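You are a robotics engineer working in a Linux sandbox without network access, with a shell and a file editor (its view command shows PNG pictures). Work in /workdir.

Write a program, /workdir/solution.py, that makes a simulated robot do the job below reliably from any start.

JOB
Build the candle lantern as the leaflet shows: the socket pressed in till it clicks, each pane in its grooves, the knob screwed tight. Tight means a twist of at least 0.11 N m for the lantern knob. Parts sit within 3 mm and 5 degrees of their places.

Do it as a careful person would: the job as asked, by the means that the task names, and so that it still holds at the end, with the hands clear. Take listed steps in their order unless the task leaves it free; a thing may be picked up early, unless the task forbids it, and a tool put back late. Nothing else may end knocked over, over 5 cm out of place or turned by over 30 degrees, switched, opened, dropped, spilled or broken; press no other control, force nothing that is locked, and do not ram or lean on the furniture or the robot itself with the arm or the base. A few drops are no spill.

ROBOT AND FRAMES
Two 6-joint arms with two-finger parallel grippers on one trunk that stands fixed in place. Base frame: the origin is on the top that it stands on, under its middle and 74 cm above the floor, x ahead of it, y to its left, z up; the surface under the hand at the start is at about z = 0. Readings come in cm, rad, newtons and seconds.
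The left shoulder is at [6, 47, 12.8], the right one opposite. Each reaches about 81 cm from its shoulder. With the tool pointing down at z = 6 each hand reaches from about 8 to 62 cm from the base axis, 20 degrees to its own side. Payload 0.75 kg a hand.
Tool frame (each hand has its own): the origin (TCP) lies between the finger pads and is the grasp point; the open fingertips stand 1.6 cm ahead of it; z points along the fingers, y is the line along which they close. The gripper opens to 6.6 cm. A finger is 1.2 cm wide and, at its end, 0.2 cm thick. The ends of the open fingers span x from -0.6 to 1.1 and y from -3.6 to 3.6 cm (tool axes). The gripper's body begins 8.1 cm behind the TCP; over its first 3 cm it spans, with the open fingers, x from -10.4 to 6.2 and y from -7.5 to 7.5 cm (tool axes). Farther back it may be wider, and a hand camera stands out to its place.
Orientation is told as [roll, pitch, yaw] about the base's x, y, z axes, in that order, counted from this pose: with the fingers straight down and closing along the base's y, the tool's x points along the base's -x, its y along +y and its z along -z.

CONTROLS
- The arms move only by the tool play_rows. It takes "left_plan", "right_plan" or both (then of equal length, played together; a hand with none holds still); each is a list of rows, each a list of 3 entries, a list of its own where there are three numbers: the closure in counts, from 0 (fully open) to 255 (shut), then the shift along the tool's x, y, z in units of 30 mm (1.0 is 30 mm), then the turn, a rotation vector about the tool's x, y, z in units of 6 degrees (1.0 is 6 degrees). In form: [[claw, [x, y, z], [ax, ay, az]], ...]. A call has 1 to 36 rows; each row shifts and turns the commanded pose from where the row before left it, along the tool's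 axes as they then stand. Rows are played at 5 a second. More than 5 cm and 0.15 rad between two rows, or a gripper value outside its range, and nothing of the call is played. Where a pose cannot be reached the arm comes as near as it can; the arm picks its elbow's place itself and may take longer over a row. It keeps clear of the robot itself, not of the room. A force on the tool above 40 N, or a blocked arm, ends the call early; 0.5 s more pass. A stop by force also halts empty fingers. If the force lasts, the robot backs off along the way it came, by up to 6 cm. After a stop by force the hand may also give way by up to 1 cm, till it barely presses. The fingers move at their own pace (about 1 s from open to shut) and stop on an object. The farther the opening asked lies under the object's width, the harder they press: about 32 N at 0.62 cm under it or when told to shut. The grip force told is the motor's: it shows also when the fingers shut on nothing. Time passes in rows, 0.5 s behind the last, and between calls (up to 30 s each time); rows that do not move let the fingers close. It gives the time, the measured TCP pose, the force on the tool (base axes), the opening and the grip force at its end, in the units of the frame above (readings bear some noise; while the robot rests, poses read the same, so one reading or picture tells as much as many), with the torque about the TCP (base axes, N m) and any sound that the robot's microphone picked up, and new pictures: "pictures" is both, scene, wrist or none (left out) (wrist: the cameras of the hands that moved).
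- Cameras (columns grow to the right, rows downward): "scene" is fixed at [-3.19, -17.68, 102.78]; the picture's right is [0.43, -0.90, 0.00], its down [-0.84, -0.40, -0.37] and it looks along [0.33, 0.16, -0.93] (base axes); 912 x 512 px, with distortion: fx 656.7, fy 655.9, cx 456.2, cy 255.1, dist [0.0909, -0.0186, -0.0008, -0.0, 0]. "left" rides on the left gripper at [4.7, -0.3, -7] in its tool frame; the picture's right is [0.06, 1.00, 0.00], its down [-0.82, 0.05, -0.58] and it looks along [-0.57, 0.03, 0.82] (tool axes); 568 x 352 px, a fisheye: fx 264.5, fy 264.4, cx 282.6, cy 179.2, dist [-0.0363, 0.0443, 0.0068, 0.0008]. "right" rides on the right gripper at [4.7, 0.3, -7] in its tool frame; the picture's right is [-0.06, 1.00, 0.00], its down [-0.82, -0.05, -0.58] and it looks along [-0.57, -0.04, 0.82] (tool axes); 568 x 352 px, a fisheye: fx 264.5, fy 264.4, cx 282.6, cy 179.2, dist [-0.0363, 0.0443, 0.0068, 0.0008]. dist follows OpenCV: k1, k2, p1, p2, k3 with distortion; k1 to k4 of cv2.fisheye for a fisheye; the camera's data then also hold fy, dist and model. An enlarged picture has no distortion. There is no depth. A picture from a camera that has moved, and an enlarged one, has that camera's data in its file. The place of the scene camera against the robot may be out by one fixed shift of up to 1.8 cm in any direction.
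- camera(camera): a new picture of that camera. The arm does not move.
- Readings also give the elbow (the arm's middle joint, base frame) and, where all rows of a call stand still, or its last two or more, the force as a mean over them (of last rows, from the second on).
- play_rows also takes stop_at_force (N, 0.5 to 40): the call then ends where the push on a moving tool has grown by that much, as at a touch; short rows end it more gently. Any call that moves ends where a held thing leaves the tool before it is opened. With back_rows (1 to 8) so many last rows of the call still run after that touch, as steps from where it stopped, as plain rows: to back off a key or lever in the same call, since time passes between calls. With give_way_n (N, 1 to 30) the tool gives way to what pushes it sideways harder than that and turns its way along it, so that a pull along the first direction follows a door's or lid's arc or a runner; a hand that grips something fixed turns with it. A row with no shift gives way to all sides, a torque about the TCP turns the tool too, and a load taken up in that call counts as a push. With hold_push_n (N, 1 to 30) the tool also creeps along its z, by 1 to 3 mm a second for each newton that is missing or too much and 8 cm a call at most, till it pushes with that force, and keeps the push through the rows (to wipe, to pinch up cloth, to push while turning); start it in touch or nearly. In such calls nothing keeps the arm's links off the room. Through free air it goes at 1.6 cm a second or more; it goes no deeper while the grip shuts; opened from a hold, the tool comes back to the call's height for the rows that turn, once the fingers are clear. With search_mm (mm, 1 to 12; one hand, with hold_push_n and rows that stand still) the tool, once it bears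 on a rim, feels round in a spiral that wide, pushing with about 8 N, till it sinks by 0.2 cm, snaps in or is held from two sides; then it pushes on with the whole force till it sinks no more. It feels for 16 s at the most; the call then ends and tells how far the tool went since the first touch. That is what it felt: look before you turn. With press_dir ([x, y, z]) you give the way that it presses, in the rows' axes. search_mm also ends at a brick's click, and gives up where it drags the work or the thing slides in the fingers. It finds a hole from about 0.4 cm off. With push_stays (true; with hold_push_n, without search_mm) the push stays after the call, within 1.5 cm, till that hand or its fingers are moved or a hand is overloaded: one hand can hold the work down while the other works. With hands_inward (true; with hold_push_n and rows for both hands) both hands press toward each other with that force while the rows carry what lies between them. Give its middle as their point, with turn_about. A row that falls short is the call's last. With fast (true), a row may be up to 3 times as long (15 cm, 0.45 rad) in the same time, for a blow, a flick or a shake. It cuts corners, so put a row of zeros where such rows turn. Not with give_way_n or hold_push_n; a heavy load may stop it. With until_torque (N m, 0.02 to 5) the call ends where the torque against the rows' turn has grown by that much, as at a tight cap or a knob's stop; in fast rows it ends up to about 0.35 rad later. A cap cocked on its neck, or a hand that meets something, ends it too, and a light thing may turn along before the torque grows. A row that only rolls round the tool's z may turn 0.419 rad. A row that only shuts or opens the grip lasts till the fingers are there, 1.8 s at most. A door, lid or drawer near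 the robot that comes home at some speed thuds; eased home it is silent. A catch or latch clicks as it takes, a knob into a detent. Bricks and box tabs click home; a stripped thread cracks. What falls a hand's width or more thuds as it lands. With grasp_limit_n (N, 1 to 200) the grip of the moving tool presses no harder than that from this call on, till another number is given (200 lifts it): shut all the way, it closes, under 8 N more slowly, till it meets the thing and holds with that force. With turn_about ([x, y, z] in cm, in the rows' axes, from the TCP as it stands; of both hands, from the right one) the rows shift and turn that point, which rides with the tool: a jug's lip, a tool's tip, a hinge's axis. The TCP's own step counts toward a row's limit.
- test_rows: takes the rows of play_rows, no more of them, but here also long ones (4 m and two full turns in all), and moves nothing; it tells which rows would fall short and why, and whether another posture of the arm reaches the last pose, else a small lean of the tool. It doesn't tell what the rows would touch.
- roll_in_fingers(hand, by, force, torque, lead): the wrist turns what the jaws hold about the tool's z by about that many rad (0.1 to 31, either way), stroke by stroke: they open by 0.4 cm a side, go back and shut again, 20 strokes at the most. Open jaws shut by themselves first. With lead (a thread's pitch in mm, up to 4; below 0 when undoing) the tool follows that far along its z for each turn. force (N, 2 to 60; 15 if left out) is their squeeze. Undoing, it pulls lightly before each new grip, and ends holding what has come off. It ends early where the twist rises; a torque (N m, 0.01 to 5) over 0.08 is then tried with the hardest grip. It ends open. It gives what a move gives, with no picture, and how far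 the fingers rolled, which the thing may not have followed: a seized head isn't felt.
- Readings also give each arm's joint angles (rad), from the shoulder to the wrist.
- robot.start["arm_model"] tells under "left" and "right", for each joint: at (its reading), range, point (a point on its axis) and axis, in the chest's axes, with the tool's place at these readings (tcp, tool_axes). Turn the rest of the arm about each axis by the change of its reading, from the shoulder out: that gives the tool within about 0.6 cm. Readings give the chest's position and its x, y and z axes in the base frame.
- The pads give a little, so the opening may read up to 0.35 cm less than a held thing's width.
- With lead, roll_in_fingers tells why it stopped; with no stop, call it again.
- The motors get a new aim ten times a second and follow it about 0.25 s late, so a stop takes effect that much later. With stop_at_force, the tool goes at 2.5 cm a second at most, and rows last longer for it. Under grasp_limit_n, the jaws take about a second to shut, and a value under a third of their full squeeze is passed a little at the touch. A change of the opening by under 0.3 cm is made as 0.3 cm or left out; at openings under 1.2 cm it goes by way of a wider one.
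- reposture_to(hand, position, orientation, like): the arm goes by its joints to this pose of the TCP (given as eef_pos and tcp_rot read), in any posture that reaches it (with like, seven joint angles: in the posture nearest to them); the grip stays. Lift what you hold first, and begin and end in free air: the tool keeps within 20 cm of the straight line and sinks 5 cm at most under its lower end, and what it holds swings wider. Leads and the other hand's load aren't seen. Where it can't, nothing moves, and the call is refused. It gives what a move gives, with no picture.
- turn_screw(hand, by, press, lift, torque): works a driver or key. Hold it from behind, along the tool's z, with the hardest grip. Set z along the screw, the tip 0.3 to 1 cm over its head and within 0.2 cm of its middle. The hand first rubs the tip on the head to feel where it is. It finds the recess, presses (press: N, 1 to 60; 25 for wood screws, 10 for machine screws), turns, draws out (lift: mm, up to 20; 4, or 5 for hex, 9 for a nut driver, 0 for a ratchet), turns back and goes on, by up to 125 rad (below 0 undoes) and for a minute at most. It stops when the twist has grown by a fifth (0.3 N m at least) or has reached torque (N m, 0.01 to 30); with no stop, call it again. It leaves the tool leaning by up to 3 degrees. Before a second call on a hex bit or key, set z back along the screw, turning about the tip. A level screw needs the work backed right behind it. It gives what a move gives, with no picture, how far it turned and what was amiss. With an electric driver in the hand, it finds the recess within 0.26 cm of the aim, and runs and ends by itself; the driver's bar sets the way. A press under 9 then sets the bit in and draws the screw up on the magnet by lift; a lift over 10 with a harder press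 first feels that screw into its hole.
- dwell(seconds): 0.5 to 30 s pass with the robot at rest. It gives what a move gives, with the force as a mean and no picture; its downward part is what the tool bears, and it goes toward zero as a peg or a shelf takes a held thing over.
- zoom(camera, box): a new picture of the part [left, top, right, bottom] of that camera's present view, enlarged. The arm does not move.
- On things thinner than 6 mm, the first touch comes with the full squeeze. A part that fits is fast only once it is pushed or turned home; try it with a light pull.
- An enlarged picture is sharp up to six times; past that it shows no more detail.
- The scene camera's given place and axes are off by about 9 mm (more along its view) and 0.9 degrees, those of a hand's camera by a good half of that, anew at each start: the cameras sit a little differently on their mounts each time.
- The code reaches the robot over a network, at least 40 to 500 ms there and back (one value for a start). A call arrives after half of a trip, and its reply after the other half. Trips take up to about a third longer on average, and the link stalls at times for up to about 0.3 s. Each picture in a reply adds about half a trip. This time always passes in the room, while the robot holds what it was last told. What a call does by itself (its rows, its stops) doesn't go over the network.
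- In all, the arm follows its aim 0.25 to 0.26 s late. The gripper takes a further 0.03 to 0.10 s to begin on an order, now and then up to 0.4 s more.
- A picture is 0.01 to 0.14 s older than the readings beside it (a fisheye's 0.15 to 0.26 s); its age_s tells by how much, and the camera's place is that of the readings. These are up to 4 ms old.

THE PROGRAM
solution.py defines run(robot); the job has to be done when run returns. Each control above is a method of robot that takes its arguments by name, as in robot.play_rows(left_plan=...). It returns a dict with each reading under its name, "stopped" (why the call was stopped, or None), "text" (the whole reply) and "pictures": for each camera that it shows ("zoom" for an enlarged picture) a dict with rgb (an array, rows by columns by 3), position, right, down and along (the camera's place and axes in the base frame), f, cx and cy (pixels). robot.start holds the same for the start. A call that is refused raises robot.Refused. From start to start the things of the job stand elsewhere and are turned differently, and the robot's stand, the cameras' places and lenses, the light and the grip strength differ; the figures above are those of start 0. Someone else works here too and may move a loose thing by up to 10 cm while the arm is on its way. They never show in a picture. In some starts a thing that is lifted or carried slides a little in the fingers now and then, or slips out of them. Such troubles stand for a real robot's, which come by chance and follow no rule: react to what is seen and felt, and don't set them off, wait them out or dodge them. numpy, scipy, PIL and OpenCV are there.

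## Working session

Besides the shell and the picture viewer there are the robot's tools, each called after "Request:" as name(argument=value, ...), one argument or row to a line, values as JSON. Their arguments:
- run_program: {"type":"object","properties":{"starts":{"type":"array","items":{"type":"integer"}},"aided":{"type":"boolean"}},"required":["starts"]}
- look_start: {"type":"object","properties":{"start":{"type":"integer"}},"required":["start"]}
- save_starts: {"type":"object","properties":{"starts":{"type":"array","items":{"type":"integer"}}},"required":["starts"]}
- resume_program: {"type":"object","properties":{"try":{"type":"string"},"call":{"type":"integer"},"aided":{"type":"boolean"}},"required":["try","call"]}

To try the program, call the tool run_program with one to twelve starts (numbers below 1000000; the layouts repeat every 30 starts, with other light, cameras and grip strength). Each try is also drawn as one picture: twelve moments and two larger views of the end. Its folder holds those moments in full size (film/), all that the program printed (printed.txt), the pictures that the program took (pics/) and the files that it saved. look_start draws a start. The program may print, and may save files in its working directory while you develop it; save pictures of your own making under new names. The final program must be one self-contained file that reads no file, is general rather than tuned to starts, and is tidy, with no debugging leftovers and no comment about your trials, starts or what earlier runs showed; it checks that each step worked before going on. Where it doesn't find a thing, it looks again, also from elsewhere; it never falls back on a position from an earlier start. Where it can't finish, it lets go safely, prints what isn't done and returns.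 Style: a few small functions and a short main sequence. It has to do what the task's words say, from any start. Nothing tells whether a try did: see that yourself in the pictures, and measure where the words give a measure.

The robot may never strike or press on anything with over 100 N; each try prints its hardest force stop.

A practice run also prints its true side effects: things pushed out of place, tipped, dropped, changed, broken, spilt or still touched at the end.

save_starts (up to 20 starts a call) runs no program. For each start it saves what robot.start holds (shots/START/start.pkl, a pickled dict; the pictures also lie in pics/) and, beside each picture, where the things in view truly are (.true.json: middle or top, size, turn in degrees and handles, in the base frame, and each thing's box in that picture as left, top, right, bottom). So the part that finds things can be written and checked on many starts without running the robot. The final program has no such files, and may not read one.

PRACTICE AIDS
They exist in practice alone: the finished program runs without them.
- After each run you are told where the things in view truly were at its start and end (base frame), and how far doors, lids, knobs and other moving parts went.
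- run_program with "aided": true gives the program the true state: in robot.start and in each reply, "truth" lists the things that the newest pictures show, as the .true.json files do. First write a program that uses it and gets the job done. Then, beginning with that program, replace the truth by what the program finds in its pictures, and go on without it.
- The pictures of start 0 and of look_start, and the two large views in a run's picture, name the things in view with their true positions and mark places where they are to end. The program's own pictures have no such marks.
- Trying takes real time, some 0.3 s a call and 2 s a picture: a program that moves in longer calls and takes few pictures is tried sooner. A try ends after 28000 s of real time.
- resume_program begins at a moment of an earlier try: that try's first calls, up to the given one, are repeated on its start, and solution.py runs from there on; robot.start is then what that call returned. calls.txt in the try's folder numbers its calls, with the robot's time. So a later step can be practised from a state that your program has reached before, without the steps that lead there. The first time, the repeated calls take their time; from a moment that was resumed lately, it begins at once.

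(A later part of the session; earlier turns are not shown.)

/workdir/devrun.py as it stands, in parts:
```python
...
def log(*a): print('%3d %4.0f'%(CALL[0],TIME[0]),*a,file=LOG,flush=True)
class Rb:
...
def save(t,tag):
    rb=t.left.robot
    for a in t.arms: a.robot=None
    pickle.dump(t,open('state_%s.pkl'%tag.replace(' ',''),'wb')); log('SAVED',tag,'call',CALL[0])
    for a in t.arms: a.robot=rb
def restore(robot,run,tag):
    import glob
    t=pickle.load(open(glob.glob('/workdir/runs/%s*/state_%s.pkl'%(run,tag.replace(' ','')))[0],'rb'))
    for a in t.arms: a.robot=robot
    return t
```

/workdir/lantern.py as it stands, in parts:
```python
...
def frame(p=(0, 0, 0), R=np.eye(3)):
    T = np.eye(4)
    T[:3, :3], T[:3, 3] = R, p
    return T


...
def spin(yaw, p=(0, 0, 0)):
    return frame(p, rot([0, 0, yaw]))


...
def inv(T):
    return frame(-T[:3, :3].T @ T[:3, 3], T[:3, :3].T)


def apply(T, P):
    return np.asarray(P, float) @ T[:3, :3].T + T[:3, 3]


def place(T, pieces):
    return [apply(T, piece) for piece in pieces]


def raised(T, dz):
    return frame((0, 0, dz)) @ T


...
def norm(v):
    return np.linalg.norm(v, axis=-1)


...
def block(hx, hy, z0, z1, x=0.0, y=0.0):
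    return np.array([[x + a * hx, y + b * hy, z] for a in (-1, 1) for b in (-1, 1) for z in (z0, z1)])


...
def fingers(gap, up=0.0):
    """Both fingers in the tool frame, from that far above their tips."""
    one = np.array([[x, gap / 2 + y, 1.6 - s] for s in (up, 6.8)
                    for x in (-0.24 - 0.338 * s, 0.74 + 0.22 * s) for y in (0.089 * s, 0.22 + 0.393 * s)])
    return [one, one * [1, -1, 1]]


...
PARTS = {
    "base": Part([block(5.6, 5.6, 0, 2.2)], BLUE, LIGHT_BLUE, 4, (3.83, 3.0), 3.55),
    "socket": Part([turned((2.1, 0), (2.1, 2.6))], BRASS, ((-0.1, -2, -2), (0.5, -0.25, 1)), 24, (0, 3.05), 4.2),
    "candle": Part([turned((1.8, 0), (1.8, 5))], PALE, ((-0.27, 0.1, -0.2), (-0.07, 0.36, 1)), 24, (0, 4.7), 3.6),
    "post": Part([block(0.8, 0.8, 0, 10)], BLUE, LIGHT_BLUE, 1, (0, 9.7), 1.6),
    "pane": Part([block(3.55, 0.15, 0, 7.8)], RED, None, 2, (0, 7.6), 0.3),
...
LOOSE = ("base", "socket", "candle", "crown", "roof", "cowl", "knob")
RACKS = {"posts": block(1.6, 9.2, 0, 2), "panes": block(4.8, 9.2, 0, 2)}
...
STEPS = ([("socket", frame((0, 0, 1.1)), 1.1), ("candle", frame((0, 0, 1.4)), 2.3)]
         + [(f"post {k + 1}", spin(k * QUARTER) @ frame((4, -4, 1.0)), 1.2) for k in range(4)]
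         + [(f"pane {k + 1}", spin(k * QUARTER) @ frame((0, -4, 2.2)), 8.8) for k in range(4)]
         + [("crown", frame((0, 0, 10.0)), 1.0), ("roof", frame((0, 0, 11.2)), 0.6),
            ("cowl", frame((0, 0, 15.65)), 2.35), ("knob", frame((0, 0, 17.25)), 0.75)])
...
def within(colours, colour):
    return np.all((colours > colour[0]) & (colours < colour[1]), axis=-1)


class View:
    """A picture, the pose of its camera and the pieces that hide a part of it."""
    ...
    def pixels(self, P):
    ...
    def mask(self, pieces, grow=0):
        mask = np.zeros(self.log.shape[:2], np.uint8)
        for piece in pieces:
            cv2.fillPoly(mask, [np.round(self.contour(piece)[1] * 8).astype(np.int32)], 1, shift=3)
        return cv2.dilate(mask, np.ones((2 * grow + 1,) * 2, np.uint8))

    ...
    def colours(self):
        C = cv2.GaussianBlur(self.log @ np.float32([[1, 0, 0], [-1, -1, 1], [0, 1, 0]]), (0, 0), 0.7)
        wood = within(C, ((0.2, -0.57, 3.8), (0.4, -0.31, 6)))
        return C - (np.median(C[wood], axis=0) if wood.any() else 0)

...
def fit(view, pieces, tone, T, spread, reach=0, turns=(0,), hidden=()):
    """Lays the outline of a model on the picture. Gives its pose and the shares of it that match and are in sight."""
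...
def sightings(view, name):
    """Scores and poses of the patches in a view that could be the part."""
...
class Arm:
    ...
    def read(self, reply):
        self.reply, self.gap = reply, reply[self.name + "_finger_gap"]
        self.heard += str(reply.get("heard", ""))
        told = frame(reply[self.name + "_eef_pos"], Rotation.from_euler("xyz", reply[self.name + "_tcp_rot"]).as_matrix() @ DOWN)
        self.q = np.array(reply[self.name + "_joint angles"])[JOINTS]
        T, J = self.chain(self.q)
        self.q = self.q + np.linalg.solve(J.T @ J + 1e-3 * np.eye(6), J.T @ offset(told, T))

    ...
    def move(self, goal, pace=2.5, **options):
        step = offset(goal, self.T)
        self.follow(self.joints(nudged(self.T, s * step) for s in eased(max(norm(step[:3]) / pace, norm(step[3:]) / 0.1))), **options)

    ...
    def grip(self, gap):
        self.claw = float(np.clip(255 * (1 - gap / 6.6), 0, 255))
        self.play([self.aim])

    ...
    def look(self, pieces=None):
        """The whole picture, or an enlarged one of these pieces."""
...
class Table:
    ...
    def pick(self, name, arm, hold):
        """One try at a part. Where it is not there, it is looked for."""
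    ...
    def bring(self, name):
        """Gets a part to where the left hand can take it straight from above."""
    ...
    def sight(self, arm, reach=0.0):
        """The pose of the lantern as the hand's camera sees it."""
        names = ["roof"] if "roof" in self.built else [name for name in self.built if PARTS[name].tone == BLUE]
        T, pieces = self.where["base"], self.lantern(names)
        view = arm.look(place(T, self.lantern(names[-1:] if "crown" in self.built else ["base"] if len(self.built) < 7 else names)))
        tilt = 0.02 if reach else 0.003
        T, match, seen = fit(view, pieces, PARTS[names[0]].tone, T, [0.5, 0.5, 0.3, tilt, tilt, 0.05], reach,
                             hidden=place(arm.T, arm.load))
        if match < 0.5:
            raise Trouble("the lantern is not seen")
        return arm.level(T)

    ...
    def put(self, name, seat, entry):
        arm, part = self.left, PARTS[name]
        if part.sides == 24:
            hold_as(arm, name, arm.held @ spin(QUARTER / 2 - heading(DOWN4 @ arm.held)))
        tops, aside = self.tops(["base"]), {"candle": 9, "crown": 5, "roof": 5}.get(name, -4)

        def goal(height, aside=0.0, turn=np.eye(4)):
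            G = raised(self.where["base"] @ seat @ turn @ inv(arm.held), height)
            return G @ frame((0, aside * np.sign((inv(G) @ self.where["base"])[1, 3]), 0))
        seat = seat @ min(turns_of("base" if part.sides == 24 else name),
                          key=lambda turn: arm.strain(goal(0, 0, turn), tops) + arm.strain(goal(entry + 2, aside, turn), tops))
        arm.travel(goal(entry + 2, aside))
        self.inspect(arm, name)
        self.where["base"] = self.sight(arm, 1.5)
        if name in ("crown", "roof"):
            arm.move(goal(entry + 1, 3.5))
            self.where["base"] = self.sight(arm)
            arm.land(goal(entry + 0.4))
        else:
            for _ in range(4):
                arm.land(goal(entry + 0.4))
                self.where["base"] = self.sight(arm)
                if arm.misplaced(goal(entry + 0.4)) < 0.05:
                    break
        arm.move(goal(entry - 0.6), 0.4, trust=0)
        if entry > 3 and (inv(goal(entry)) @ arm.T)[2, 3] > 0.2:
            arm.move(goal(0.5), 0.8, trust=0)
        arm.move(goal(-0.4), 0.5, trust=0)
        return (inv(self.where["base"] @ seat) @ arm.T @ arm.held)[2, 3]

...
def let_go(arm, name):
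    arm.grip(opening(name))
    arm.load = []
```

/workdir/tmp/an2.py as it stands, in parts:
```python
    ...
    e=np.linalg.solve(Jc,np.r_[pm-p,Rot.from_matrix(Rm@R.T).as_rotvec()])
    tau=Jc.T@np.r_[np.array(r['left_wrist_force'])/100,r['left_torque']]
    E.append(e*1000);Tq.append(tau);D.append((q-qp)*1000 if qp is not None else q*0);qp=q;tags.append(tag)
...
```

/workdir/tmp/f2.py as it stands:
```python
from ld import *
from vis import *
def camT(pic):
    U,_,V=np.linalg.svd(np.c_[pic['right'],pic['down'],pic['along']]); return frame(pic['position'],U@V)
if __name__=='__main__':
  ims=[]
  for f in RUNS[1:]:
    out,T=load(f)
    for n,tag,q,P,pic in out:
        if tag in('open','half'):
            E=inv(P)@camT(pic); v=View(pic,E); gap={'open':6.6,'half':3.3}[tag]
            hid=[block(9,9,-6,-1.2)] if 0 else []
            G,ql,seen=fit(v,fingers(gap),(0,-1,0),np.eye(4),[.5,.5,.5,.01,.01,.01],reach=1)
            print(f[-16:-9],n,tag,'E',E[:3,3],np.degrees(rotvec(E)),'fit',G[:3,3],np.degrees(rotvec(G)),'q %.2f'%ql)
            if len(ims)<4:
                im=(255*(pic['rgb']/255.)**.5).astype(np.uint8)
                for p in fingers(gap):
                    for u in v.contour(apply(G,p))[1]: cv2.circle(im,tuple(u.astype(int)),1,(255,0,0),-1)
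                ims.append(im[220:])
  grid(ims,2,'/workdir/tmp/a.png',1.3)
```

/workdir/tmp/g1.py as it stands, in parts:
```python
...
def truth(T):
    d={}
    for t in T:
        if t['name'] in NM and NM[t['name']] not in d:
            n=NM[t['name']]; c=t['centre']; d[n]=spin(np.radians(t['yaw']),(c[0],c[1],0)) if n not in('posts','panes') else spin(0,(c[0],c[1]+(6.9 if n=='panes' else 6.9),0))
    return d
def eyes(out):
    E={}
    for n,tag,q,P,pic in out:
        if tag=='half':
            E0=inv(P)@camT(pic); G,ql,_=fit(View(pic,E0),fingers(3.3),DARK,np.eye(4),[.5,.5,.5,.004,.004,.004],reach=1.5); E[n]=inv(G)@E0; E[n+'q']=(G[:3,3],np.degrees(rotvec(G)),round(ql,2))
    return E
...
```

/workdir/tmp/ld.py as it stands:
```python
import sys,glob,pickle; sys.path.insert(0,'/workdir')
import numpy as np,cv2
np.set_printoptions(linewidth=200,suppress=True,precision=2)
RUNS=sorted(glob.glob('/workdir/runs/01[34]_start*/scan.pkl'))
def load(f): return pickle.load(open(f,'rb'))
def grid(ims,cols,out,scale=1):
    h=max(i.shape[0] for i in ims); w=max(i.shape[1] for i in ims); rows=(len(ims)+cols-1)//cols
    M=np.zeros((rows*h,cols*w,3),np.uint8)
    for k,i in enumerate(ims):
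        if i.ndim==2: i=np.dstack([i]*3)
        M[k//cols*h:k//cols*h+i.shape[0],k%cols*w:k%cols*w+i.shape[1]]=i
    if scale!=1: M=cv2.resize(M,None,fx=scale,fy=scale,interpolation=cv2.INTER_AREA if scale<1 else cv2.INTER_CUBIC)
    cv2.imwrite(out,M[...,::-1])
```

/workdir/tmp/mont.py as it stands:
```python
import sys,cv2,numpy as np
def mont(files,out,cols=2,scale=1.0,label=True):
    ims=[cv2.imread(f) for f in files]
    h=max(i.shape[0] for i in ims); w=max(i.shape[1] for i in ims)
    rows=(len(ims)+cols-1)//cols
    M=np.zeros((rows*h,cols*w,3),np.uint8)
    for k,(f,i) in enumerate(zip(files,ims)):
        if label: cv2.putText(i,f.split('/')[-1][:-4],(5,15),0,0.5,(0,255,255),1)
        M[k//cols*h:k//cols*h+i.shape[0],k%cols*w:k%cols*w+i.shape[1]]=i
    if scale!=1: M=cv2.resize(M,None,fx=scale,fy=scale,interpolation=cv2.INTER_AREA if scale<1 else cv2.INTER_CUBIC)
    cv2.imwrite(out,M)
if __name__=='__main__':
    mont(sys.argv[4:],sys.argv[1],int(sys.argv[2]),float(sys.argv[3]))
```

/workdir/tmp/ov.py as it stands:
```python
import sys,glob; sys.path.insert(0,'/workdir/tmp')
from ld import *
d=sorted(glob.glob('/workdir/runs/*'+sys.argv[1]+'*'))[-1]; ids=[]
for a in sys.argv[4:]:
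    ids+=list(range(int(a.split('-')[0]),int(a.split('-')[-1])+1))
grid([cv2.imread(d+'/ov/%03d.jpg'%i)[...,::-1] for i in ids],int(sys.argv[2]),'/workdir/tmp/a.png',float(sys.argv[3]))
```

View /workdir/tmp/a.png

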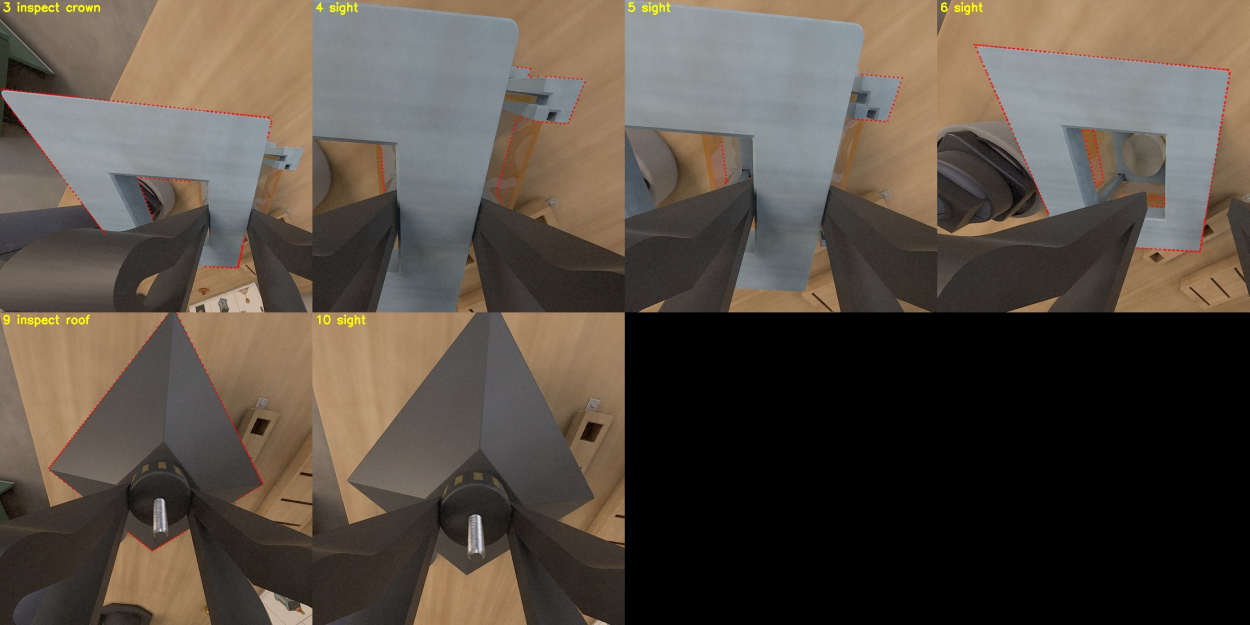

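```bash
cd /workdir && python - <<'E'
s=open('lantern.py').read()
s=s.replace('frame((0, 0, 10.0)), 1.0), ("roof", frame((0, 0, 11.2))','frame((0, 0, 10.2)), 0.8), ("roof", frame((0, 0, 11.4))').replace('15.65','15.85').replace('17.25','17.45')
s=s.replace('aside * np.sign((inv(G) @ self.where["base"])[1, 3])','aside if (inv(G) @ self.where["base"])[1, 3] > -1 else -aside')
s=s.replace('{"candle": 9, "crown": 5, "roof": 5}','{"candle": 9, "crown": 9, "roof": 9}')
s=s.replace('''        tilt = 0.02 if reach else 0.003
        T, match, seen = fit(view, pieces, PARTS[names[0]].tone, T, [0.5, 0.5, 0.3, tilt, tilt, 0.05], reach,
                             hidden=place(arm.T, arm.load))''','''        spread = [0.5, 0.5, 0.3, 0.02, 0.02, 0.05] if reach else [0.3, 0.3, 0.05, 0.002, 0.002, 0.004]
        T, match, seen = fit(view, pieces, PARTS[names[0]].tone, T, spread, reach, hidden=place(arm.T, arm.load))''')
open('lantern.py','w').write(s)
E
cat > solution.py <<'E'
import sys; sys.path.insert(0,'/workdir')
from devrun import *
from lantern import *
def run(robot):
    robot=Rb(robot); t=restore(robot,'024','roof'); L,R=t.arms
    t.built['crown']=STEPS[10][1]; t.where['base'][2,3]-=.2
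    for name,seat,entry in STEPS[11:13]:
        save(t,name)
        while not t.pick(name,L,t.bring(name)): pass
        d=t.put(name,seat,entry); log('PUT',name,'depth %.2f'%d)
        if d>1.5: return
        let_go(L,name); L.move(raised(L.T,4)); t.built[name]=seat
        t.where['base']=t.sight(L,1)
    save(t,'knob')
E
```

```text
(no output)
```

Request:
resume_program(
  try="024_start34",
  call=445,
)

```text
start 34: the program ran to its end; ended at 1061 s after 79 calls; force stops 0; side effects: none; picture: runs/025_start34/film.png
truly, at the start (base frame, cm): lantern base middle [22.2, -14.4, 1.1], turned 99.0 degrees; votive candle middle [34.4, -3.2, 2.9], turned 43.0 degrees; grooved post middle [20.5, 18.9, 5.5], turned 90.0 degrees; amber pane middle [33.5, 18.8, 4.4], turned 0.0 degrees; grooved post middle [20.5, 14.3, 5.5], turned 90.0 degrees; amber pane middle [33.5, 14.4, 4.4], turned 0.0 degrees; grooved post middle [20.5, 9.7, 5.5], turned 90.0 degrees; amber pane middle [33.5, 9.8, 4.4], turned 0.0 degrees; grooved post middle [20.5, 5.1, 5.5], turned 90.0 degrees; amber pane middle [33.5, 5.0, 4.4], turned 0.0 degrees; crown frame middle [-0.7, -27.3, 0.9], turned 57.0 degrees; lantern roof middle [27.7, -54.4, 3.4], turned -14.0 degrees; copper cowl middle [39.5, -21.3, 0.8], turned -54.0 degrees; candle socket middle [41.7, 8.0, 1.3], turned -90.0 degrees; lantern knob middle [34.2, -34.0, 1.2], turned 46.0 degrees; lantern leaflet middle [56.2, -18.9, 13.3], turned -85.0 degrees
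truly, at the end (base frame, cm): lantern base middle [7.6, 15.2, 1.1], turned 50.0 degrees; votive candle middle [7.7, 15.3, 4.3], turned -10.0 degrees; grooved post middle [8.1, 9.5, 6.0], turned 50.0 degrees; amber pane middle [5.1, 12.1, 6.1], turned -40.0 degrees; grooved post middle [13.3, 15.7, 6.0], turned 140.0 degrees; amber pane middle [10.7, 12.6, 6.1], turned -130.0 degrees; grooved post middle [7.1, 20.8, 6.0], turned -130.0 degrees; amber pane middle [10.2, 18.2, 6.1], turned -40.0 degrees; grooved post middle [2.0, 14.7, 6.0], turned -40.0 degrees; amber pane middle [4.6, 17.7, 6.1], turned -130.0 degrees; crown frame middle [7.6, 15.1, 11.1], turned 50.0 degrees; lantern roof middle [7.6, 15.1, 14.7], turned 140.0 degrees; copper cowl middle [7.6, 15.0, 16.5], turned -153.0 degrees; candle socket middle [7.6, 15.2, 2.3], turned 3.0 degrees; lantern knob middle [34.2, -34.0, 1.2], turned 46.0 degrees; pouring pan middle [21.5, 44.0, 1.1], turned -90.0 degrees
```

```bash
cd /workdir && grep -v lean runs/025_start34/log.txt | cut -c1-135; N=$(ls runs/025_start34/ov/*.jpg | wc -l); python tmp/ov.py 025 4 0.55 4-6 9-$N
```

```text
  0    0 SAVED roof call 0
  4  911 fit#1 measure roof p [ 27.44 -54.82   0.12] d [ 0.53 -0.29  0.12] [0.04 0.19 0.12] match 1.00 seen 1.00 f 541 (568, 568)
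  7  917  land right n 2 miss 0.092 dz -0.09
  8  918  push right miss [ 0.03 -0.    0.02] F [0.5, 0.5, 1.9]
  9  919  grip right 3.06 29.5 [ 27.61 -55.09   4.65]
 12  930  push right miss [0.17 0.01 0.27] F [1.4, -1.7, 12.8]
 18  946 fit#2 measure roof p [13.02 -6.8  -0.01] d [-0.66 -0.31 -0.01] [ 0.05  0.17 -2.97] match 0.99 seen 1.00 f 486 (568, 568)
 23  956  land left n 4 miss 0.103 dz 0.05
 24  957  push left miss [-0.01 -0.11  0.01] F [-0.5, -0.4, 2.6]
 25  958  grip left 3.09 28.8 [12.92 -7.1   4.43]
 28  964 fit#3 inspect roof p [ 0.04 -0.   -0.03] d [ 0.04 -0.   -0.03] [-0.09 -0.15  0.01] match 0.93 seen 0.82 f 282 (568, 568)
 29  964 fit#4 sight  p [ 7.59 15.28 -0.05] d [-0.04  0.21  0.01] [ 0.68  0.02 -0.52] match 0.84 seen 0.60 f 234 (568, 568)
 31  966 fit#5 sight  p [ 7.62 14.96 -0.04] d [ 0.02 -0.1   0.01] [-0.   -0.01  0.15] match 0.98 seen 0.42 f 291 (568, 568)
 35  974  land left n 4 miss 0.043 dz 0.00
 36  976  push left miss [-0.1  -0.06  0.04] F [1.1, -0.4, 1.7]
 37  977  push left miss [-0.05 -0.14  0.35] F [-0.6, 0.6, 13.5]
 37  977 PUT roof depth -0.05
 40  980 fit#6 sight  p [ 7.51 14.73 -0.09] d [-0.1  -0.23 -0.05] [-0.56  0.25  0.06] match 1.00 seen 0.96 f 372 (568, 568)
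 40  980 SAVED cowl call 40
 44  992 fit#7 measure cowl p [ 39.76 -21.44   0.24] d [-0.36 -0.22  0.24] [-0.15 -0.09  0.  ] match 0.80 seen 1.00 f 911 (568, 568)
 48 1000  land right n 3 miss 0.035 dz 0.02
 49 1001  push right miss [-0.01 -0.04  0.02] F [1.2, 0.6, 1.4]
 50 1002  grip right 1.67 29.0 [ 39.85 -21.28   2.7 ]
 53 1011  push right miss [0.12 0.1  0.45] F [-0.3, -2.2, 11.9]
 59 1027 fit#8 measure cowl p [15.24 -2.48  0.17] d [-0.38 -0.09  0.17] [ 0.25 -0.14  0.01] match 0.78 seen 1.00 f 916 (568, 568)
 61 1031  land left n 1 miss 0.097 dz -0.07
 62 1032  push left miss [ 0.15  0.1  -0.09] F [0.6, -0.8, 1.4]
 63 1033  grip left 1.56 29.2 [15.42 -2.59  2.45]
 66 1043 fit#9 inspect cowl p [ 0.13 -0.01  0.01] d [ 0.13 -0.01  0.01] [-0.37 -2.57 -0.08] match 0.77 seen 0.69 f 698 (568, 568)
 67 1043 fit#10 sight  p [ 7.29 14.97 -0.09] d [-0.31  0.04 -0.  ] [-0.01  0.25 -0.05] match 1.00 seen 0.72 f 431 (568, 568)
 69 1047  land left n 2 miss 0.035 dz -0.09
 70 1047 fit#11 sight  p [ 7.5  15.01 -0.09] d [ 0.11  0.04 -0.  ] [0.01 0.   0.1 ] match 0.99 seen 0.74 f 394 (568, 568)
 73 1054  land left n 3 miss 0.050 dz 0.00
 74 1054 fit#12 sight  p [ 7.49 15.01 -0.09] d [-0. -0. -0.] [ 0.02 -0.01  0.04] match 0.99 seen 0.74 f 396 (568, 568)
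 75 1056  push left miss [0.05 0.01 0.02] F [0.8, -0.7, 2.1]
 76 1058  push left miss [ 0.03 -0.11  0.48] F [-0.1, -1.0, 14.2]
 76 1058 PUT cowl depth 0.08
 79 1061 fit#13 sight  p [ 7.51 14.99 -0.08] d [ 0.02 -0.01  0.01] [-0.04 -0.08 -0.07] match 1.00 seen 0.93 f 429 (568, 568)
 79 1061 SAVED knob call 79
```

View /workdir/tmp/a.png

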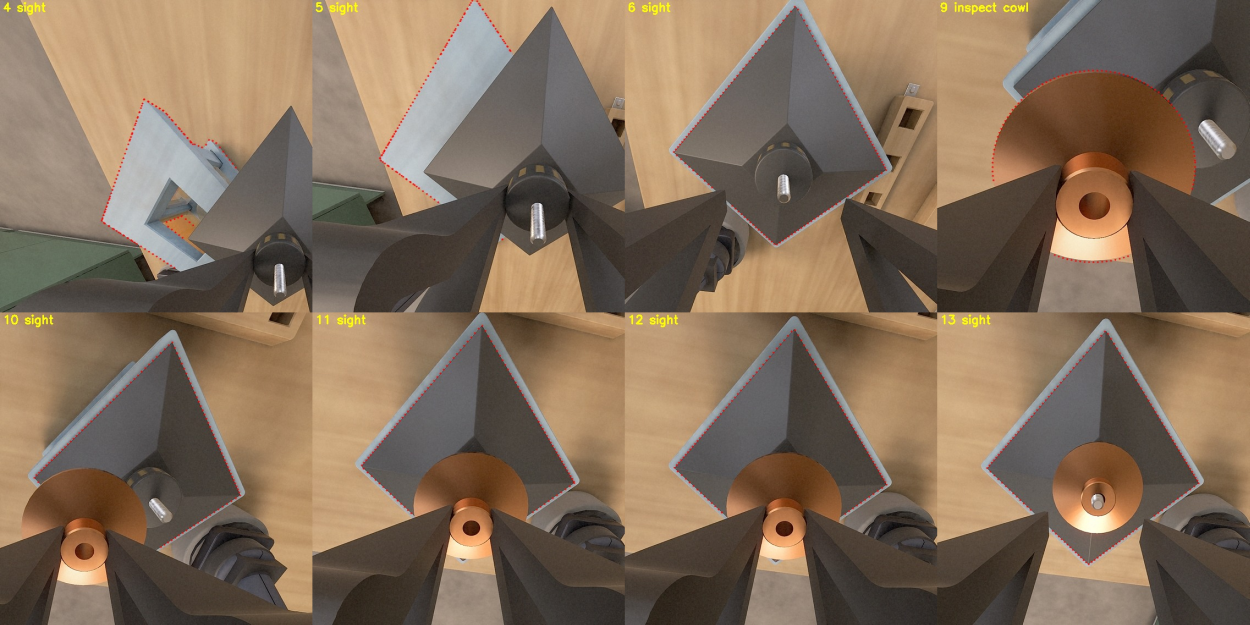

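```bash
cd /workdir
python - <<'E'
s=open('lantern.py').read()
s=s.replace('frame((0, 0, 11.4))','frame((0, 0, 11.35))').replace('15.85','15.75').replace('17.45)), 0.75','18.0)), 0.15')
open('lantern.py','w').write(s)
E
cat > solution.py <<'E'
import sys; sys.path.insert(0,'/workdir')
from devrun import *
from lantern import *
def run(robot):
    robot=Rb(robot); t=restore(robot,'025','knob'); L,R=t.arms
    name,seat,entry=STEPS[13]
    while not t.pick(name,L,t.bring(name)): pass
    d=t.put(name,seat,entry); log('PUT',name,'depth %.2f'%d)
    save(t,'screw')
    for k in range(3):
        L.read(robot.roll_in_fingers(hand='left',by=31,force=15,torque=0.16,lead=1)); log(L.T[:3,3],L.gap,L.reply['left_torque'],L.reply['left_wrist_force'],L.q)
        v=L.look(place(t.where['base'],[block(3,3,16,20)])); cv2.imwrite('k%d.png'%k,v.picture['rgb'][...,::-1])
E
```

```text
(no output)
```

Request:
resume_program(
  try="025_start34",
  call=524,
)

```text
start 34: the program ran to its end; ended at 1318 s after 47 calls; force stops 0; side effects: none; picture: runs/026_start34/film.png
truly, at the start (base frame, cm): lantern base middle [22.2, -14.4, 1.1], turned 99.0 degrees; votive candle middle [34.4, -3.2, 2.9], turned 43.0 degrees; grooved post middle [20.5, 18.9, 5.5], turned 90.0 degrees; amber pane middle [33.5, 18.8, 4.4], turned 0.0 degrees; grooved post middle [20.5, 14.3, 5.5], turned 90.0 degrees; amber pane middle [33.5, 14.4, 4.4], turned 0.0 degrees; grooved post middle [20.5, 9.7, 5.5], turned 90.0 degrees; amber pane middle [33.5, 9.8, 4.4], turned 0.0 degrees; grooved post middle [20.5, 5.1, 5.5], turned 90.0 degrees; amber pane middle [33.5, 5.0, 4.4], turned 0.0 degrees; crown frame middle [-0.7, -27.3, 0.9], turned 57.0 degrees; lantern roof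 middle [27.7, -54.4, 3.4], turned -14.0 degrees; copper cowl middle [39.5, -21.3, 0.8], turned -54.0 degrees; candle socket middle [41.7, 8.0, 1.3], turned -90.0 degrees; lantern knob middle [34.2, -34.0, 1.2], turned 46.0 degrees; lantern leaflet middle [56.2, -18.9, 13.3], turned -85.0 degrees
truly, at the end (base frame, cm): lantern base middle [7.6, 15.2, 1.1], turned 50.0 degrees; votive candle middle [7.6, 15.2, 4.3], turned -10.0 degrees; grooved post middle [8.1, 9.5, 6.0], turned 50.0 degrees; amber pane middle [5.0, 12.1, 6.1], turned -41.0 degrees; grooved post middle [13.2, 15.7, 6.0], turned 140.0 degrees; amber pane middle [10.6, 12.6, 6.1], turned -131.0 degrees; grooved post middle [7.1, 20.8, 6.0], turned -131.0 degrees; amber pane middle [10.2, 18.2, 6.1], turned -41.0 degrees; grooved post middle [2.0, 14.7, 6.0], turned -41.0 degrees; amber pane middle [4.6, 17.8, 6.1], turned -130.0 degrees; crown frame middle [7.6, 15.2, 11.1], turned 50.0 degrees; lantern roof middle [7.6, 15.2, 14.7], turned 141.0 degrees; copper cowl middle [7.7, 15.2, 16.5], turned -153.0 degrees; candle socket middle [7.6, 15.2, 2.3], turned 3.0 degrees; lantern knob middle [7.6, 15.2, 18.4], turned -72.0 degrees; pouring pan middle [21.5, 44.0, 1.1], turned -90.0 degrees
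```

```bash
cd /workdir && grep -v lean runs/026_start34/log.txt | cut -c1-420 | tail -22; cd runs/026_start34; python ../../tmp/mont.py ../../tmp/a.png 4 0.55 ov/001.jpg ov/002.jpg ov/003.jpg ov/004.jpg ov/005.jpg k0.png k1.png k2.png
```

```text
 17 1108 fit#2 measure knob p [13.98 -0.17 -0.25] d [-0.59 -0.19 -0.25] [-0.01 -0.02 -0.  ] match 0.53 seen 1.00 f 939 (568, 568)
 20 1113  land left n 2 miss 0.067 dz -0.05
 21 1114  push left miss [-0.04 -0.17  0.11] F [0.0, -0.9, 2.1]
 22 1116  push left miss [ 0.   -0.08 -0.01] F [0.9, -5.2, -2.2]
 23 1117  grip left 2.52 29.0 [13.92 -0.47  1.84]
 26 1125 fit#3 inspect knob p [-0.01  0.02 -0.05] d [-0.01  0.02 -0.05] [-0.48  0.7   0.02] match 0.29 seen 0.67 f 989 (568, 568)
 27 1125 fit#4 sight  p [ 7.35 14.98 -0.07] d [-0.12 -0.02  0.  ] [ 0.07  0.15 -0.07] match 1.00 seen 0.76 f 426 (568, 568)
 33 1138  land left n 6 miss 0.082 dz -0.02
 34 1138 fit#5 sight  p [ 7.49 14.96 -0.09] d [ 0.08  0.   -0.03] [-0.03 -0.    0.15] match 1.00 seen 0.75 f 385 (568, 568)
 38 1146  land left n 4 miss 0.058 dz -0.04
 39 1146 fit#6 sight  p [ 7.53 14.99 -0.09] d [0.03 0.02 0.01] [-0.02 -0.01  0.  ] match 1.00 seen 0.75 f 387 (568, 568)
 40 1148  push left miss [-0.04  0.08  0.19] F [-0.4, -4.3, 1.9]
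 41 1149  push left miss [-0.04  0.12  0.14] F [0.1, 2.9, -2.4]
 41 1149 PUT knob depth -0.26
 41 1149 SAVED screw call 41
 42 1210 TEXT roll_in_fingers fingers rolled: 16.755 | strokes: 6
 42 1210 [ 7.45 15.18 19.27] 4.01 [-0.07, 0.03, -0.01] [-0.3, -2.1, 1.3] [ 1.53 -0.12  1.83 -0.01  1.44 -2.54]
 44 1272 TEXT roll_in_fingers fingers rolled: 15.882 | strokes: 6
 44 1272 [ 7.41 15.05 19.07] 3.98 [-0.1, 0.08, 0.0] [-0.4, -0.7, -0.3] [ 1.53 -0.12  1.83 -0.01  1.44 -2.66]
 46 1318 STOPPED roll_in_fingers the twist at the wrist rose to the torque asked for
 46 1318 TEXT roll_in_fingers fingers rolled: 6.65 | strokes: 5 | stopped: the twist at the wrist rose to the torque asked for
 46 1318 [ 7.59 14.97 19.05] 3.91 [0.09, -0.02, 0.02] [0.0, -1.6, 0.9] [ 1.52 -0.11  1.82 -0.    1.44 -0.12]
```

View /workdir/tmp/a.png

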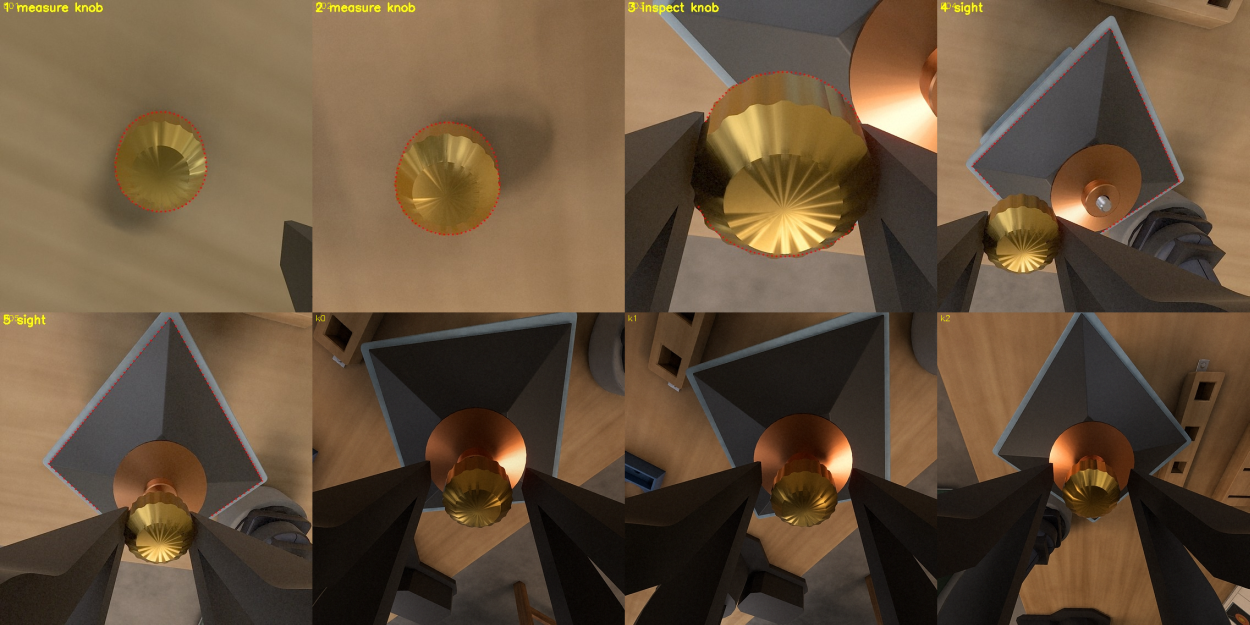

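```bash
cd /workdir
cat > solution.py <<'E'
import sys; sys.path.insert(0,'/workdir')
from devrun import *
from lantern import *
def run(robot):
    robot=Rb(robot); t=restore(robot,'026','screw'); L,R=t.arms; L.read(robot.start); L.aim=L.q
    r=robot.camera(camera='left'); log([x for x in r['truth'] if 'knob' in x['name']])
    L.grip(0); log(L.gap,L.reply['left_torque'])
    for k in range(8):
        L.read(robot.play_rows(left_plan=[[255,[0,0,0],[0,0,.5]]]*1+[[255,[0,0,0],[0,0,0]]]*2)); log(np.degrees(L.q[5]),L.reply['left_torque'],L.reply['left_wrist_force'])
    r=robot.camera(camera='left'); log([(x['name'],x['yaw']) for x in r['truth']])
E
tail -3 runs/026_start34/calls.txt
```

```text
569 1272.0 s zoom
570 1317.5 s roll_in_fingers
571 1317.7 s zoom
```

Request:
resume_program(
  try="026_start34",
  call=571,
  aided=true,
)

```text
start 34: the program ran to its end; ended at 1329 s after 11 calls; force stops 0; side effects: lantern knob is still touched; picture: runs/027_start34/film.png
truly, at the start (base frame, cm): lantern base middle [22.2, -14.4, 1.1], turned 99.0 degrees; votive candle middle [34.4, -3.2, 2.9], turned 43.0 degrees; grooved post middle [20.5, 18.9, 5.5], turned 90.0 degrees; amber pane middle [33.5, 18.8, 4.4], turned 0.0 degrees; grooved post middle [20.5, 14.3, 5.5], turned 90.0 degrees; amber pane middle [33.5, 14.4, 4.4], turned 0.0 degrees; grooved post middle [20.5, 9.7, 5.5], turned 90.0 degrees; amber pane middle [33.5, 9.8, 4.4], turned 0.0 degrees; grooved post middle [20.5, 5.1, 5.5], turned 90.0 degrees; amber pane middle [33.5, 5.0, 4.4], turned 0.0 degrees; crown frame middle [-0.7, -27.3, 0.9], turned 57.0 degrees; lantern roof middle [27.7, -54.4, 3.4], turned -14.0 degrees; copper cowl middle [39.5, -21.3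, 0.8], turned -54.0 degrees; candle socket middle [41.7, 8.0, 1.3], turned -90.0 degrees; lantern knob middle [34.2, -34.0, 1.2], turned 46.0 degrees; lantern leaflet middle [56.2, -18.9, 13.3], turned -85.0 degrees
truly, at the end (base frame, cm): lantern base middle [7.7, 15.2, 1.1], turned 46.0 degrees; votive candle middle [7.7, 15.2, 4.3], turned -15.0 degrees; grooved post middle [7.7, 9.6, 6.0], turned 45.0 degrees; amber pane middle [4.9, 12.4, 6.1], turned -45.0 degrees; grooved post middle [13.4, 15.2, 6.0], turned 135.0 degrees; amber pane middle [10.5, 12.4, 6.1], turned -135.0 degrees; grooved post middle [7.7, 20.9, 6.0], turned -135.0 degrees; amber pane middle [10.6, 18.0, 6.1], turned -45.0 degrees; grooved post middle [2.1, 15.2, 6.0], turned -46.0 degrees; amber pane middle [4.9, 18.1, 6.1], turned -135.0 degrees; crown frame middle [7.7, 15.2, 11.1], turned 43.0 degrees; lantern roof middle [7.7, 15.2, 14.7], turned 132.0 degrees; copper cowl middle [7.8, 15.2, 16.5], turned -161.0 degrees; candle socket middle [7.7, 15.2, 2.3], turned -1.0 degrees; lantern knob middle [7.8, 15.2, 18.5], turned -89.0 degrees; pouring pan middle [21.5, 44.0, 1.1], turned -90.0 degrees
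```

```bash
cd /workdir && cat runs/027_start34/log.txt | cut -c1-600; ls runs/027_start34
```

```text
  1    0 [{'name': 'lantern knob', 'centre': [7.6, 15.2, 18.4], 'size': [2.6, 2.6, 2.3], 'yaw': -72.0, 'tilt': 0, 'foot_top_z': [17.3, 19.6]}]
  2 1319  grip left 2.45 29.0 [ 7.58 14.97 19.05]
  2 1319 2.45 [0.08, -0.04, 0.01]
  3 1320 -8.580044739484977 [-0.07, 0.04, 0.1] [-0.3, 0.0, 0.0]
  4 1322 -11.18788969790449 [-0.06, 0.05, 0.17] [0.0, 1.6, -0.5]
  5 1323 -13.774857625510679 [-0.06, 0.01, 0.2] [-1.3, 0.5, 0.4]
  6 1324 -16.714144796683907 [0.0, 0.01, 0.3] [0.0, 0.3, 0.8]
  7 1325 -19.38268539232089 [-0.01, -0.03, 0.36] [-0.3, -0.7, 0.8]
  8 1327 -22.808837433342436 [-0.15, -0.01, 0.24] [0.4, 1.0, 0.4]
  9 1328 -25.551416968722158 [0.0, 0.0, 0.25] [0.0, 0.5, -0.6]
 10 1329 -29.01358628298927 [-0.13, 0.03, 0.26] [-1.6, 1.6, -0.3]
 11 1329 [('lantern base', 46.0), ('votive candle', -15.0), ('grooved post', 45.0), ('amber pane', -45.0), ('grooved post', 135.0), ('amber pane', -135.0), ('grooved post', -135.0), ('amber pane', -45.0), ('grooved post', -46.0), ('amber pane', -135.0), ('crown frame', 43.0), ('lantern roof', 132.0), ('copper cowl', -161.0), ('candle socket', -1.0), ('lantern knob', -89.0), ('pouring pan', -90.0)]
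calls.txt
film
film.png
log.txt
ov
pics
printed.txt
solution.py
```

```bash
cd /workdir
cat tmp/h1.py; ls shots | head -3; ls shots/0 shots/0/pics; python - <<'E'
import json,glob
d=json.load(open(glob.glob('/workdir/shots/0/pics/*scene.true.json')[0])); print(type(d), (d if isinstance(d,list) else list(d.items()))[:1])
E
```

```text
from ld import *
import lantern as m, types, time
from lantern import *
from g1 import truth, eyes
rb=types.SimpleNamespace(start=pickle.load(open('../shots/0/start.pkl','rb')))
for f in RUNS[1:]:
    out,T=load(f); W=truth(T); E=eyes(out); R={k:[] for k in LOOSE+RACKS}; t=time.time()
    for n,tag,q,P,pic in out:
        if tag=='scan':
            v=View(pic,P@E[n],[apply(P,h) for h in fingers(6.6)])
            for k in R: R[k]+=sightings(v,k)
    s=f[-11:-9]+' %.0fs'%(time.time()-t)
    for k,r in R.items():
        good=[(a,norm(G[:2,3]-W[k][:2,3])) for a,G in r if norm(G[:2,3]-W[k][:2,3])<5.5]; bad=[a for a,G in r if norm(G[:2,3]-W[k][:2,3])>=5.5]
        s+=' |%s %.2f(%.0f) %.2f'%(k,*max(good+[(0,0)]),max(bad+[0]))
    print(s)
    rb=types.SimpleNamespace(start=pickle.load(open('../shots/%d/start.pkl'%(int(f[-11:-9])%30),'rb'))); A={n:Arm(rb,n) for n in('left','right')}
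    e=np.array([offset(P,A[n].chain(q)[0]) for n,tag,q,P,pic in out]); print('   fk err',abs(e).max(0)*[10,10,10,57,57,57])
0
1
10
shots/0:
pics
start.pkl

shots/0/pics:
000_left.json
000_left.png
000_left.true.json
000_right.json
000_right.png
000_right.true.json
000_scene.json
000_scene.png
000_scene.true.json
<class 'dict'> [('time_s', 0.0)]
```

```bash
cd /workdir/tmp && cat > h2.py <<'E'
from ld import *
import lantern as m
from lantern import *
from g1 import truth, eyes
S=[]
for f in RUNS[1:]:
    out,T=load(f); W=truth(T); E=eyes(out)
    S.append((f[-11:-9],{k:G[:2,3] for k,G in W.items()},[(pic,P@E[n],[apply(P,h) for h in m.fingers(6.6)]) for n,tag,q,P,pic in out if tag=='scan']))
pickle.dump(S,open('scans.pkl','wb'))
ims=[]
for s,W,views in S:
    for k in('socket','knob'):
        c=[]
        for a in views:
            v=View(*a); u=v.pixels(np.array([[*W[k],1.3]]))[0]
            if 25<u[0]<543 and 5<u[1]<120: c.append((abs(u[0]-284),v,u))
        for _,v,u in sorted(c,key=lambda x:x[0])[:2]:
            im=cv2.getRectSubPix(v.picture['rgb'],(70,70),tuple(u)); mk=cv2.getRectSubPix(np.uint8(within(v.colours(),PARTS[k].colour))*255,(70,70),tuple(u))
            ims.append(np.vstack([im,np.dstack([mk]*3)]))
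        ims+=[np.zeros((140,70,3),np.uint8)]*(2-len(c[:2]))
grid(ims,12,'a.png',1.8)
E
python h2.py
```

```text
(no output)
```

View /workdir/tmp/a.png

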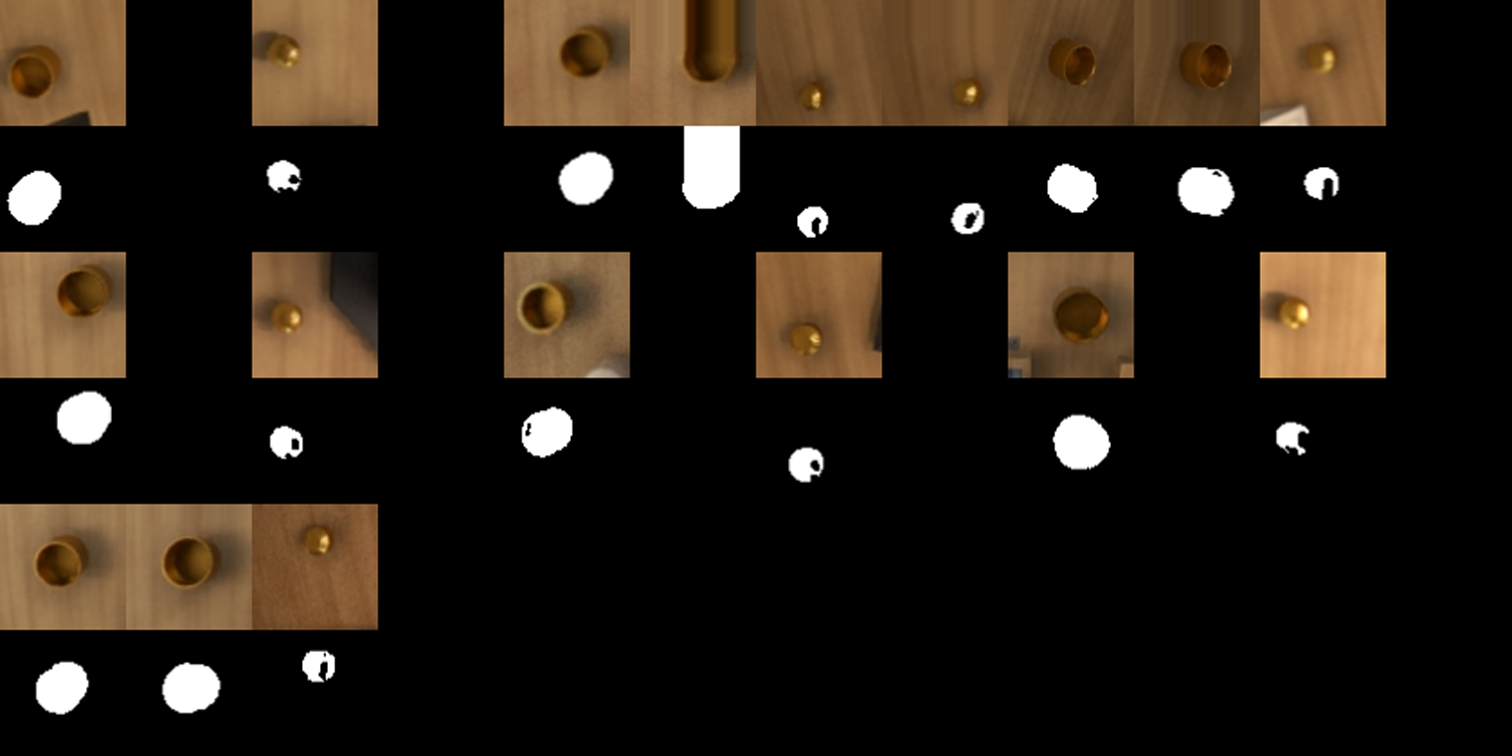

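```bash
cd /workdir/tmp && cat > h3.py <<'E'
from ld import *
import lantern as m, time
from lantern import *
S=pickle.load(open('/workdir/tmp/scans.pkl','rb'))
for f in sorted(glob.glob('/workdir/runs/*/survey.pkl')):
    st=int(f.split('start')[1].split('/')[0]); S.append((f[14:17]+':%d'%st,pickle.load(open('/workdir/tmp/lay.pkl','rb'))[st%30],pickle.load(open(f,'rb'))))
names=sys.argv[1].split(',') if len(sys.argv)>1 else LOOSE+tuple(RACKS)
for s,W,views in S[int(sys.argv[2]) if len(sys.argv)>2 else 0:]:
    V=[View(*a) for a in views]; o=s
    for k in names:
        r=[x for v in V for x in sightings(v,k) if x[1][1,3]<46]
        good=[(a,norm(G[:2,3]-W[k])) for a,G in r if norm(G[:2,3]-W[k])<5.5]; bad=[(a,min(W,key=lambda n:norm(W[n]-G[:2,3])),G) for a,G in r if norm(G[:2,3]-W[k])>=5.5]
        o+=' |%s %.2f'%(k[:4],max(good+[(0,0)])[0])
        if bad and max(b[0] for b in bad)>.1:
            b=max(bad,key=lambda b:b[0]); o+=' X%.2f %s'%(b[0],b[1] if norm(W[b[1]]-b[2][:2,3])<8 else b[2][:2,3].round())
    print(o)
E
python - <<'E'
import json,glob,pickle,numpy as np,sys
sys.path.insert(0,'/workdir/tmp')
NM={'lantern base':'base','candle socket':'socket','votive candle':'candle','crown frame':'crown','lantern roof':'roof','copper cowl':'cowl','lantern knob':'knob','grooved post':'posts','amber pane':'panes'}
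L={}
for s in range(30):
    d={}
    for f in glob.glob('/workdir/shots/%d/pics/*.true.json'%s):
        j=json.load(open(f))
        for t in [v for v in j.values() if isinstance(v,list)][0]:
            if t['name'] in NM: d.setdefault(NM[t['name']],[]).append(t['centre'][:2])
    L[s]={k:(np.min(v,0)+np.max(v,0))/2 for k,v in d.items()}
pickle.dump(L,open('/workdir/tmp/lay.pkl','wb')); print(L[4],[len(v) for v in L.values()])
E
python h3.py socket,knob,cowl
```

```text
{'base': array([ 22.2, -14.4]), 'candle': array([34.4, -3.2]), 'posts': array([20.5, 12. ]), 'panes': array([33.5, 11.9]), 'crown': array([ -0.7, -27.3]), 'roof': array([ 27.7, -54.4]), 'cowl': array([ 39.5, -21.3]), 'socket': array([41.7,  8. ]), 'knob': array([ 34.2, -34. ])} [9, 9, 9, 9, 9, 9, 9, 9, 9, 9, 9, 9, 9, 9, 9, 9, 9, 9, 9, 9, 9, 9, 9, 9, 9, 9, 9, 9, 9, 9]
35 |sock 0.48 X0.65 cowl |knob 0.50 X0.31 socket |cowl 0.99 X0.33 panes
37 |sock 0.80 X0.39 cowl |knob 0.61 X0.77 [42. 43.] |cowl 0.95 X0.21 [40. -3.]
50 |sock 0.68 X0.47 cowl |knob 0.57 X0.25 [34. 45.] |cowl 0.90 X0.28 cowl
51 |sock 0.60 X0.47 cowl |knob 0.63 X0.28 socket |cowl 0.98 X0.26 [41.  9.]
52 |sock 0.24 X0.37 cowl |knob 0.73 X0.21 panes |cowl 0.97 X0.32 [34.  2.]
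54 |sock 0.46 X0.20 cowl |knob 0.54 X0.19 panes |cowl 0.48 X0.23 panes
55 |sock 0.61 X0.39 cowl |knob 0.65 X0.78 [37. 46.] |cowl 0.73 X0.32 [36.  2.]
```

```bash
cd /workdir/tmp && cat > h4.py <<'E'
from ld import *
from lantern import *
S=pickle.load(open('scans.pkl','rb')); R={}
for s,W,views in S:
    for a in views:
        v=View(*a); C=v.colours()
        for k in('socket','knob','cowl'):
            for sc,G in sightings(v,k):
                who=min(W,key=lambda n:norm(W[n]-G[:2,3])); who=who if norm(W[who]-G[:2,3])<6 else 'other'
                if sc>.2 and (who==k or who in('other','panes')):
                    mk=cv2.erode(v.mask(place(G,PARTS[k].pieces)),np.ones((3,3)))>0
                    R.setdefault((k,who),[]).append(np.r_[np.median(C[mk],0),C[mk][:,2].std(),G[2,3]])
for k,r in R.items(): r=np.array(r); print(k,len(r),'min',r.min(0),'max',r.max(0))
E
python h4.py
```

```text
('knob', 'knob') 22 min [ 0.03 -0.67 -0.37  0.21 -0.47] max [ 0.09 -0.44 -0.09  0.34  0.1 ]
('cowl', 'cowl') 31 min [ 0.24 -0.37 -0.8   0.14 -0.64] max [ 0.34 -0.1  -0.42  0.55  0.53]
('socket', 'socket') 19 min [ 0.11 -1.16 -0.84  0.17 -1.25] max [ 0.28 -0.68 -0.33  0.54 -0.12]
('knob', 'other') 6 min [ 0.02 -0.78 -0.2   0.08 -0.13] max [ 0.2  -0.29  0.16  0.59  0.17]
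('knob', 'panes') 4 min [ 0.19 -0.34 -0.26  0.04 -0.21] max [ 0.25 -0.24 -0.2   0.08  0.11]
('cowl', 'other') 7 min [ 0.23 -0.5  -0.35  0.04 -0.22] max [ 0.27 -0.33 -0.24  0.16  0.38]
('socket', 'other') 8 min [ 0.22 -0.78 -0.44  0.06 -0.28] max [ 0.34 -0.33 -0.28  0.23  0.11]
('socket', 'panes') 2 min [ 0.16 -0.71 -0.43  0.12 -0.  ] max [ 0.35 -0.23 -0.39  0.39  0.12]
```

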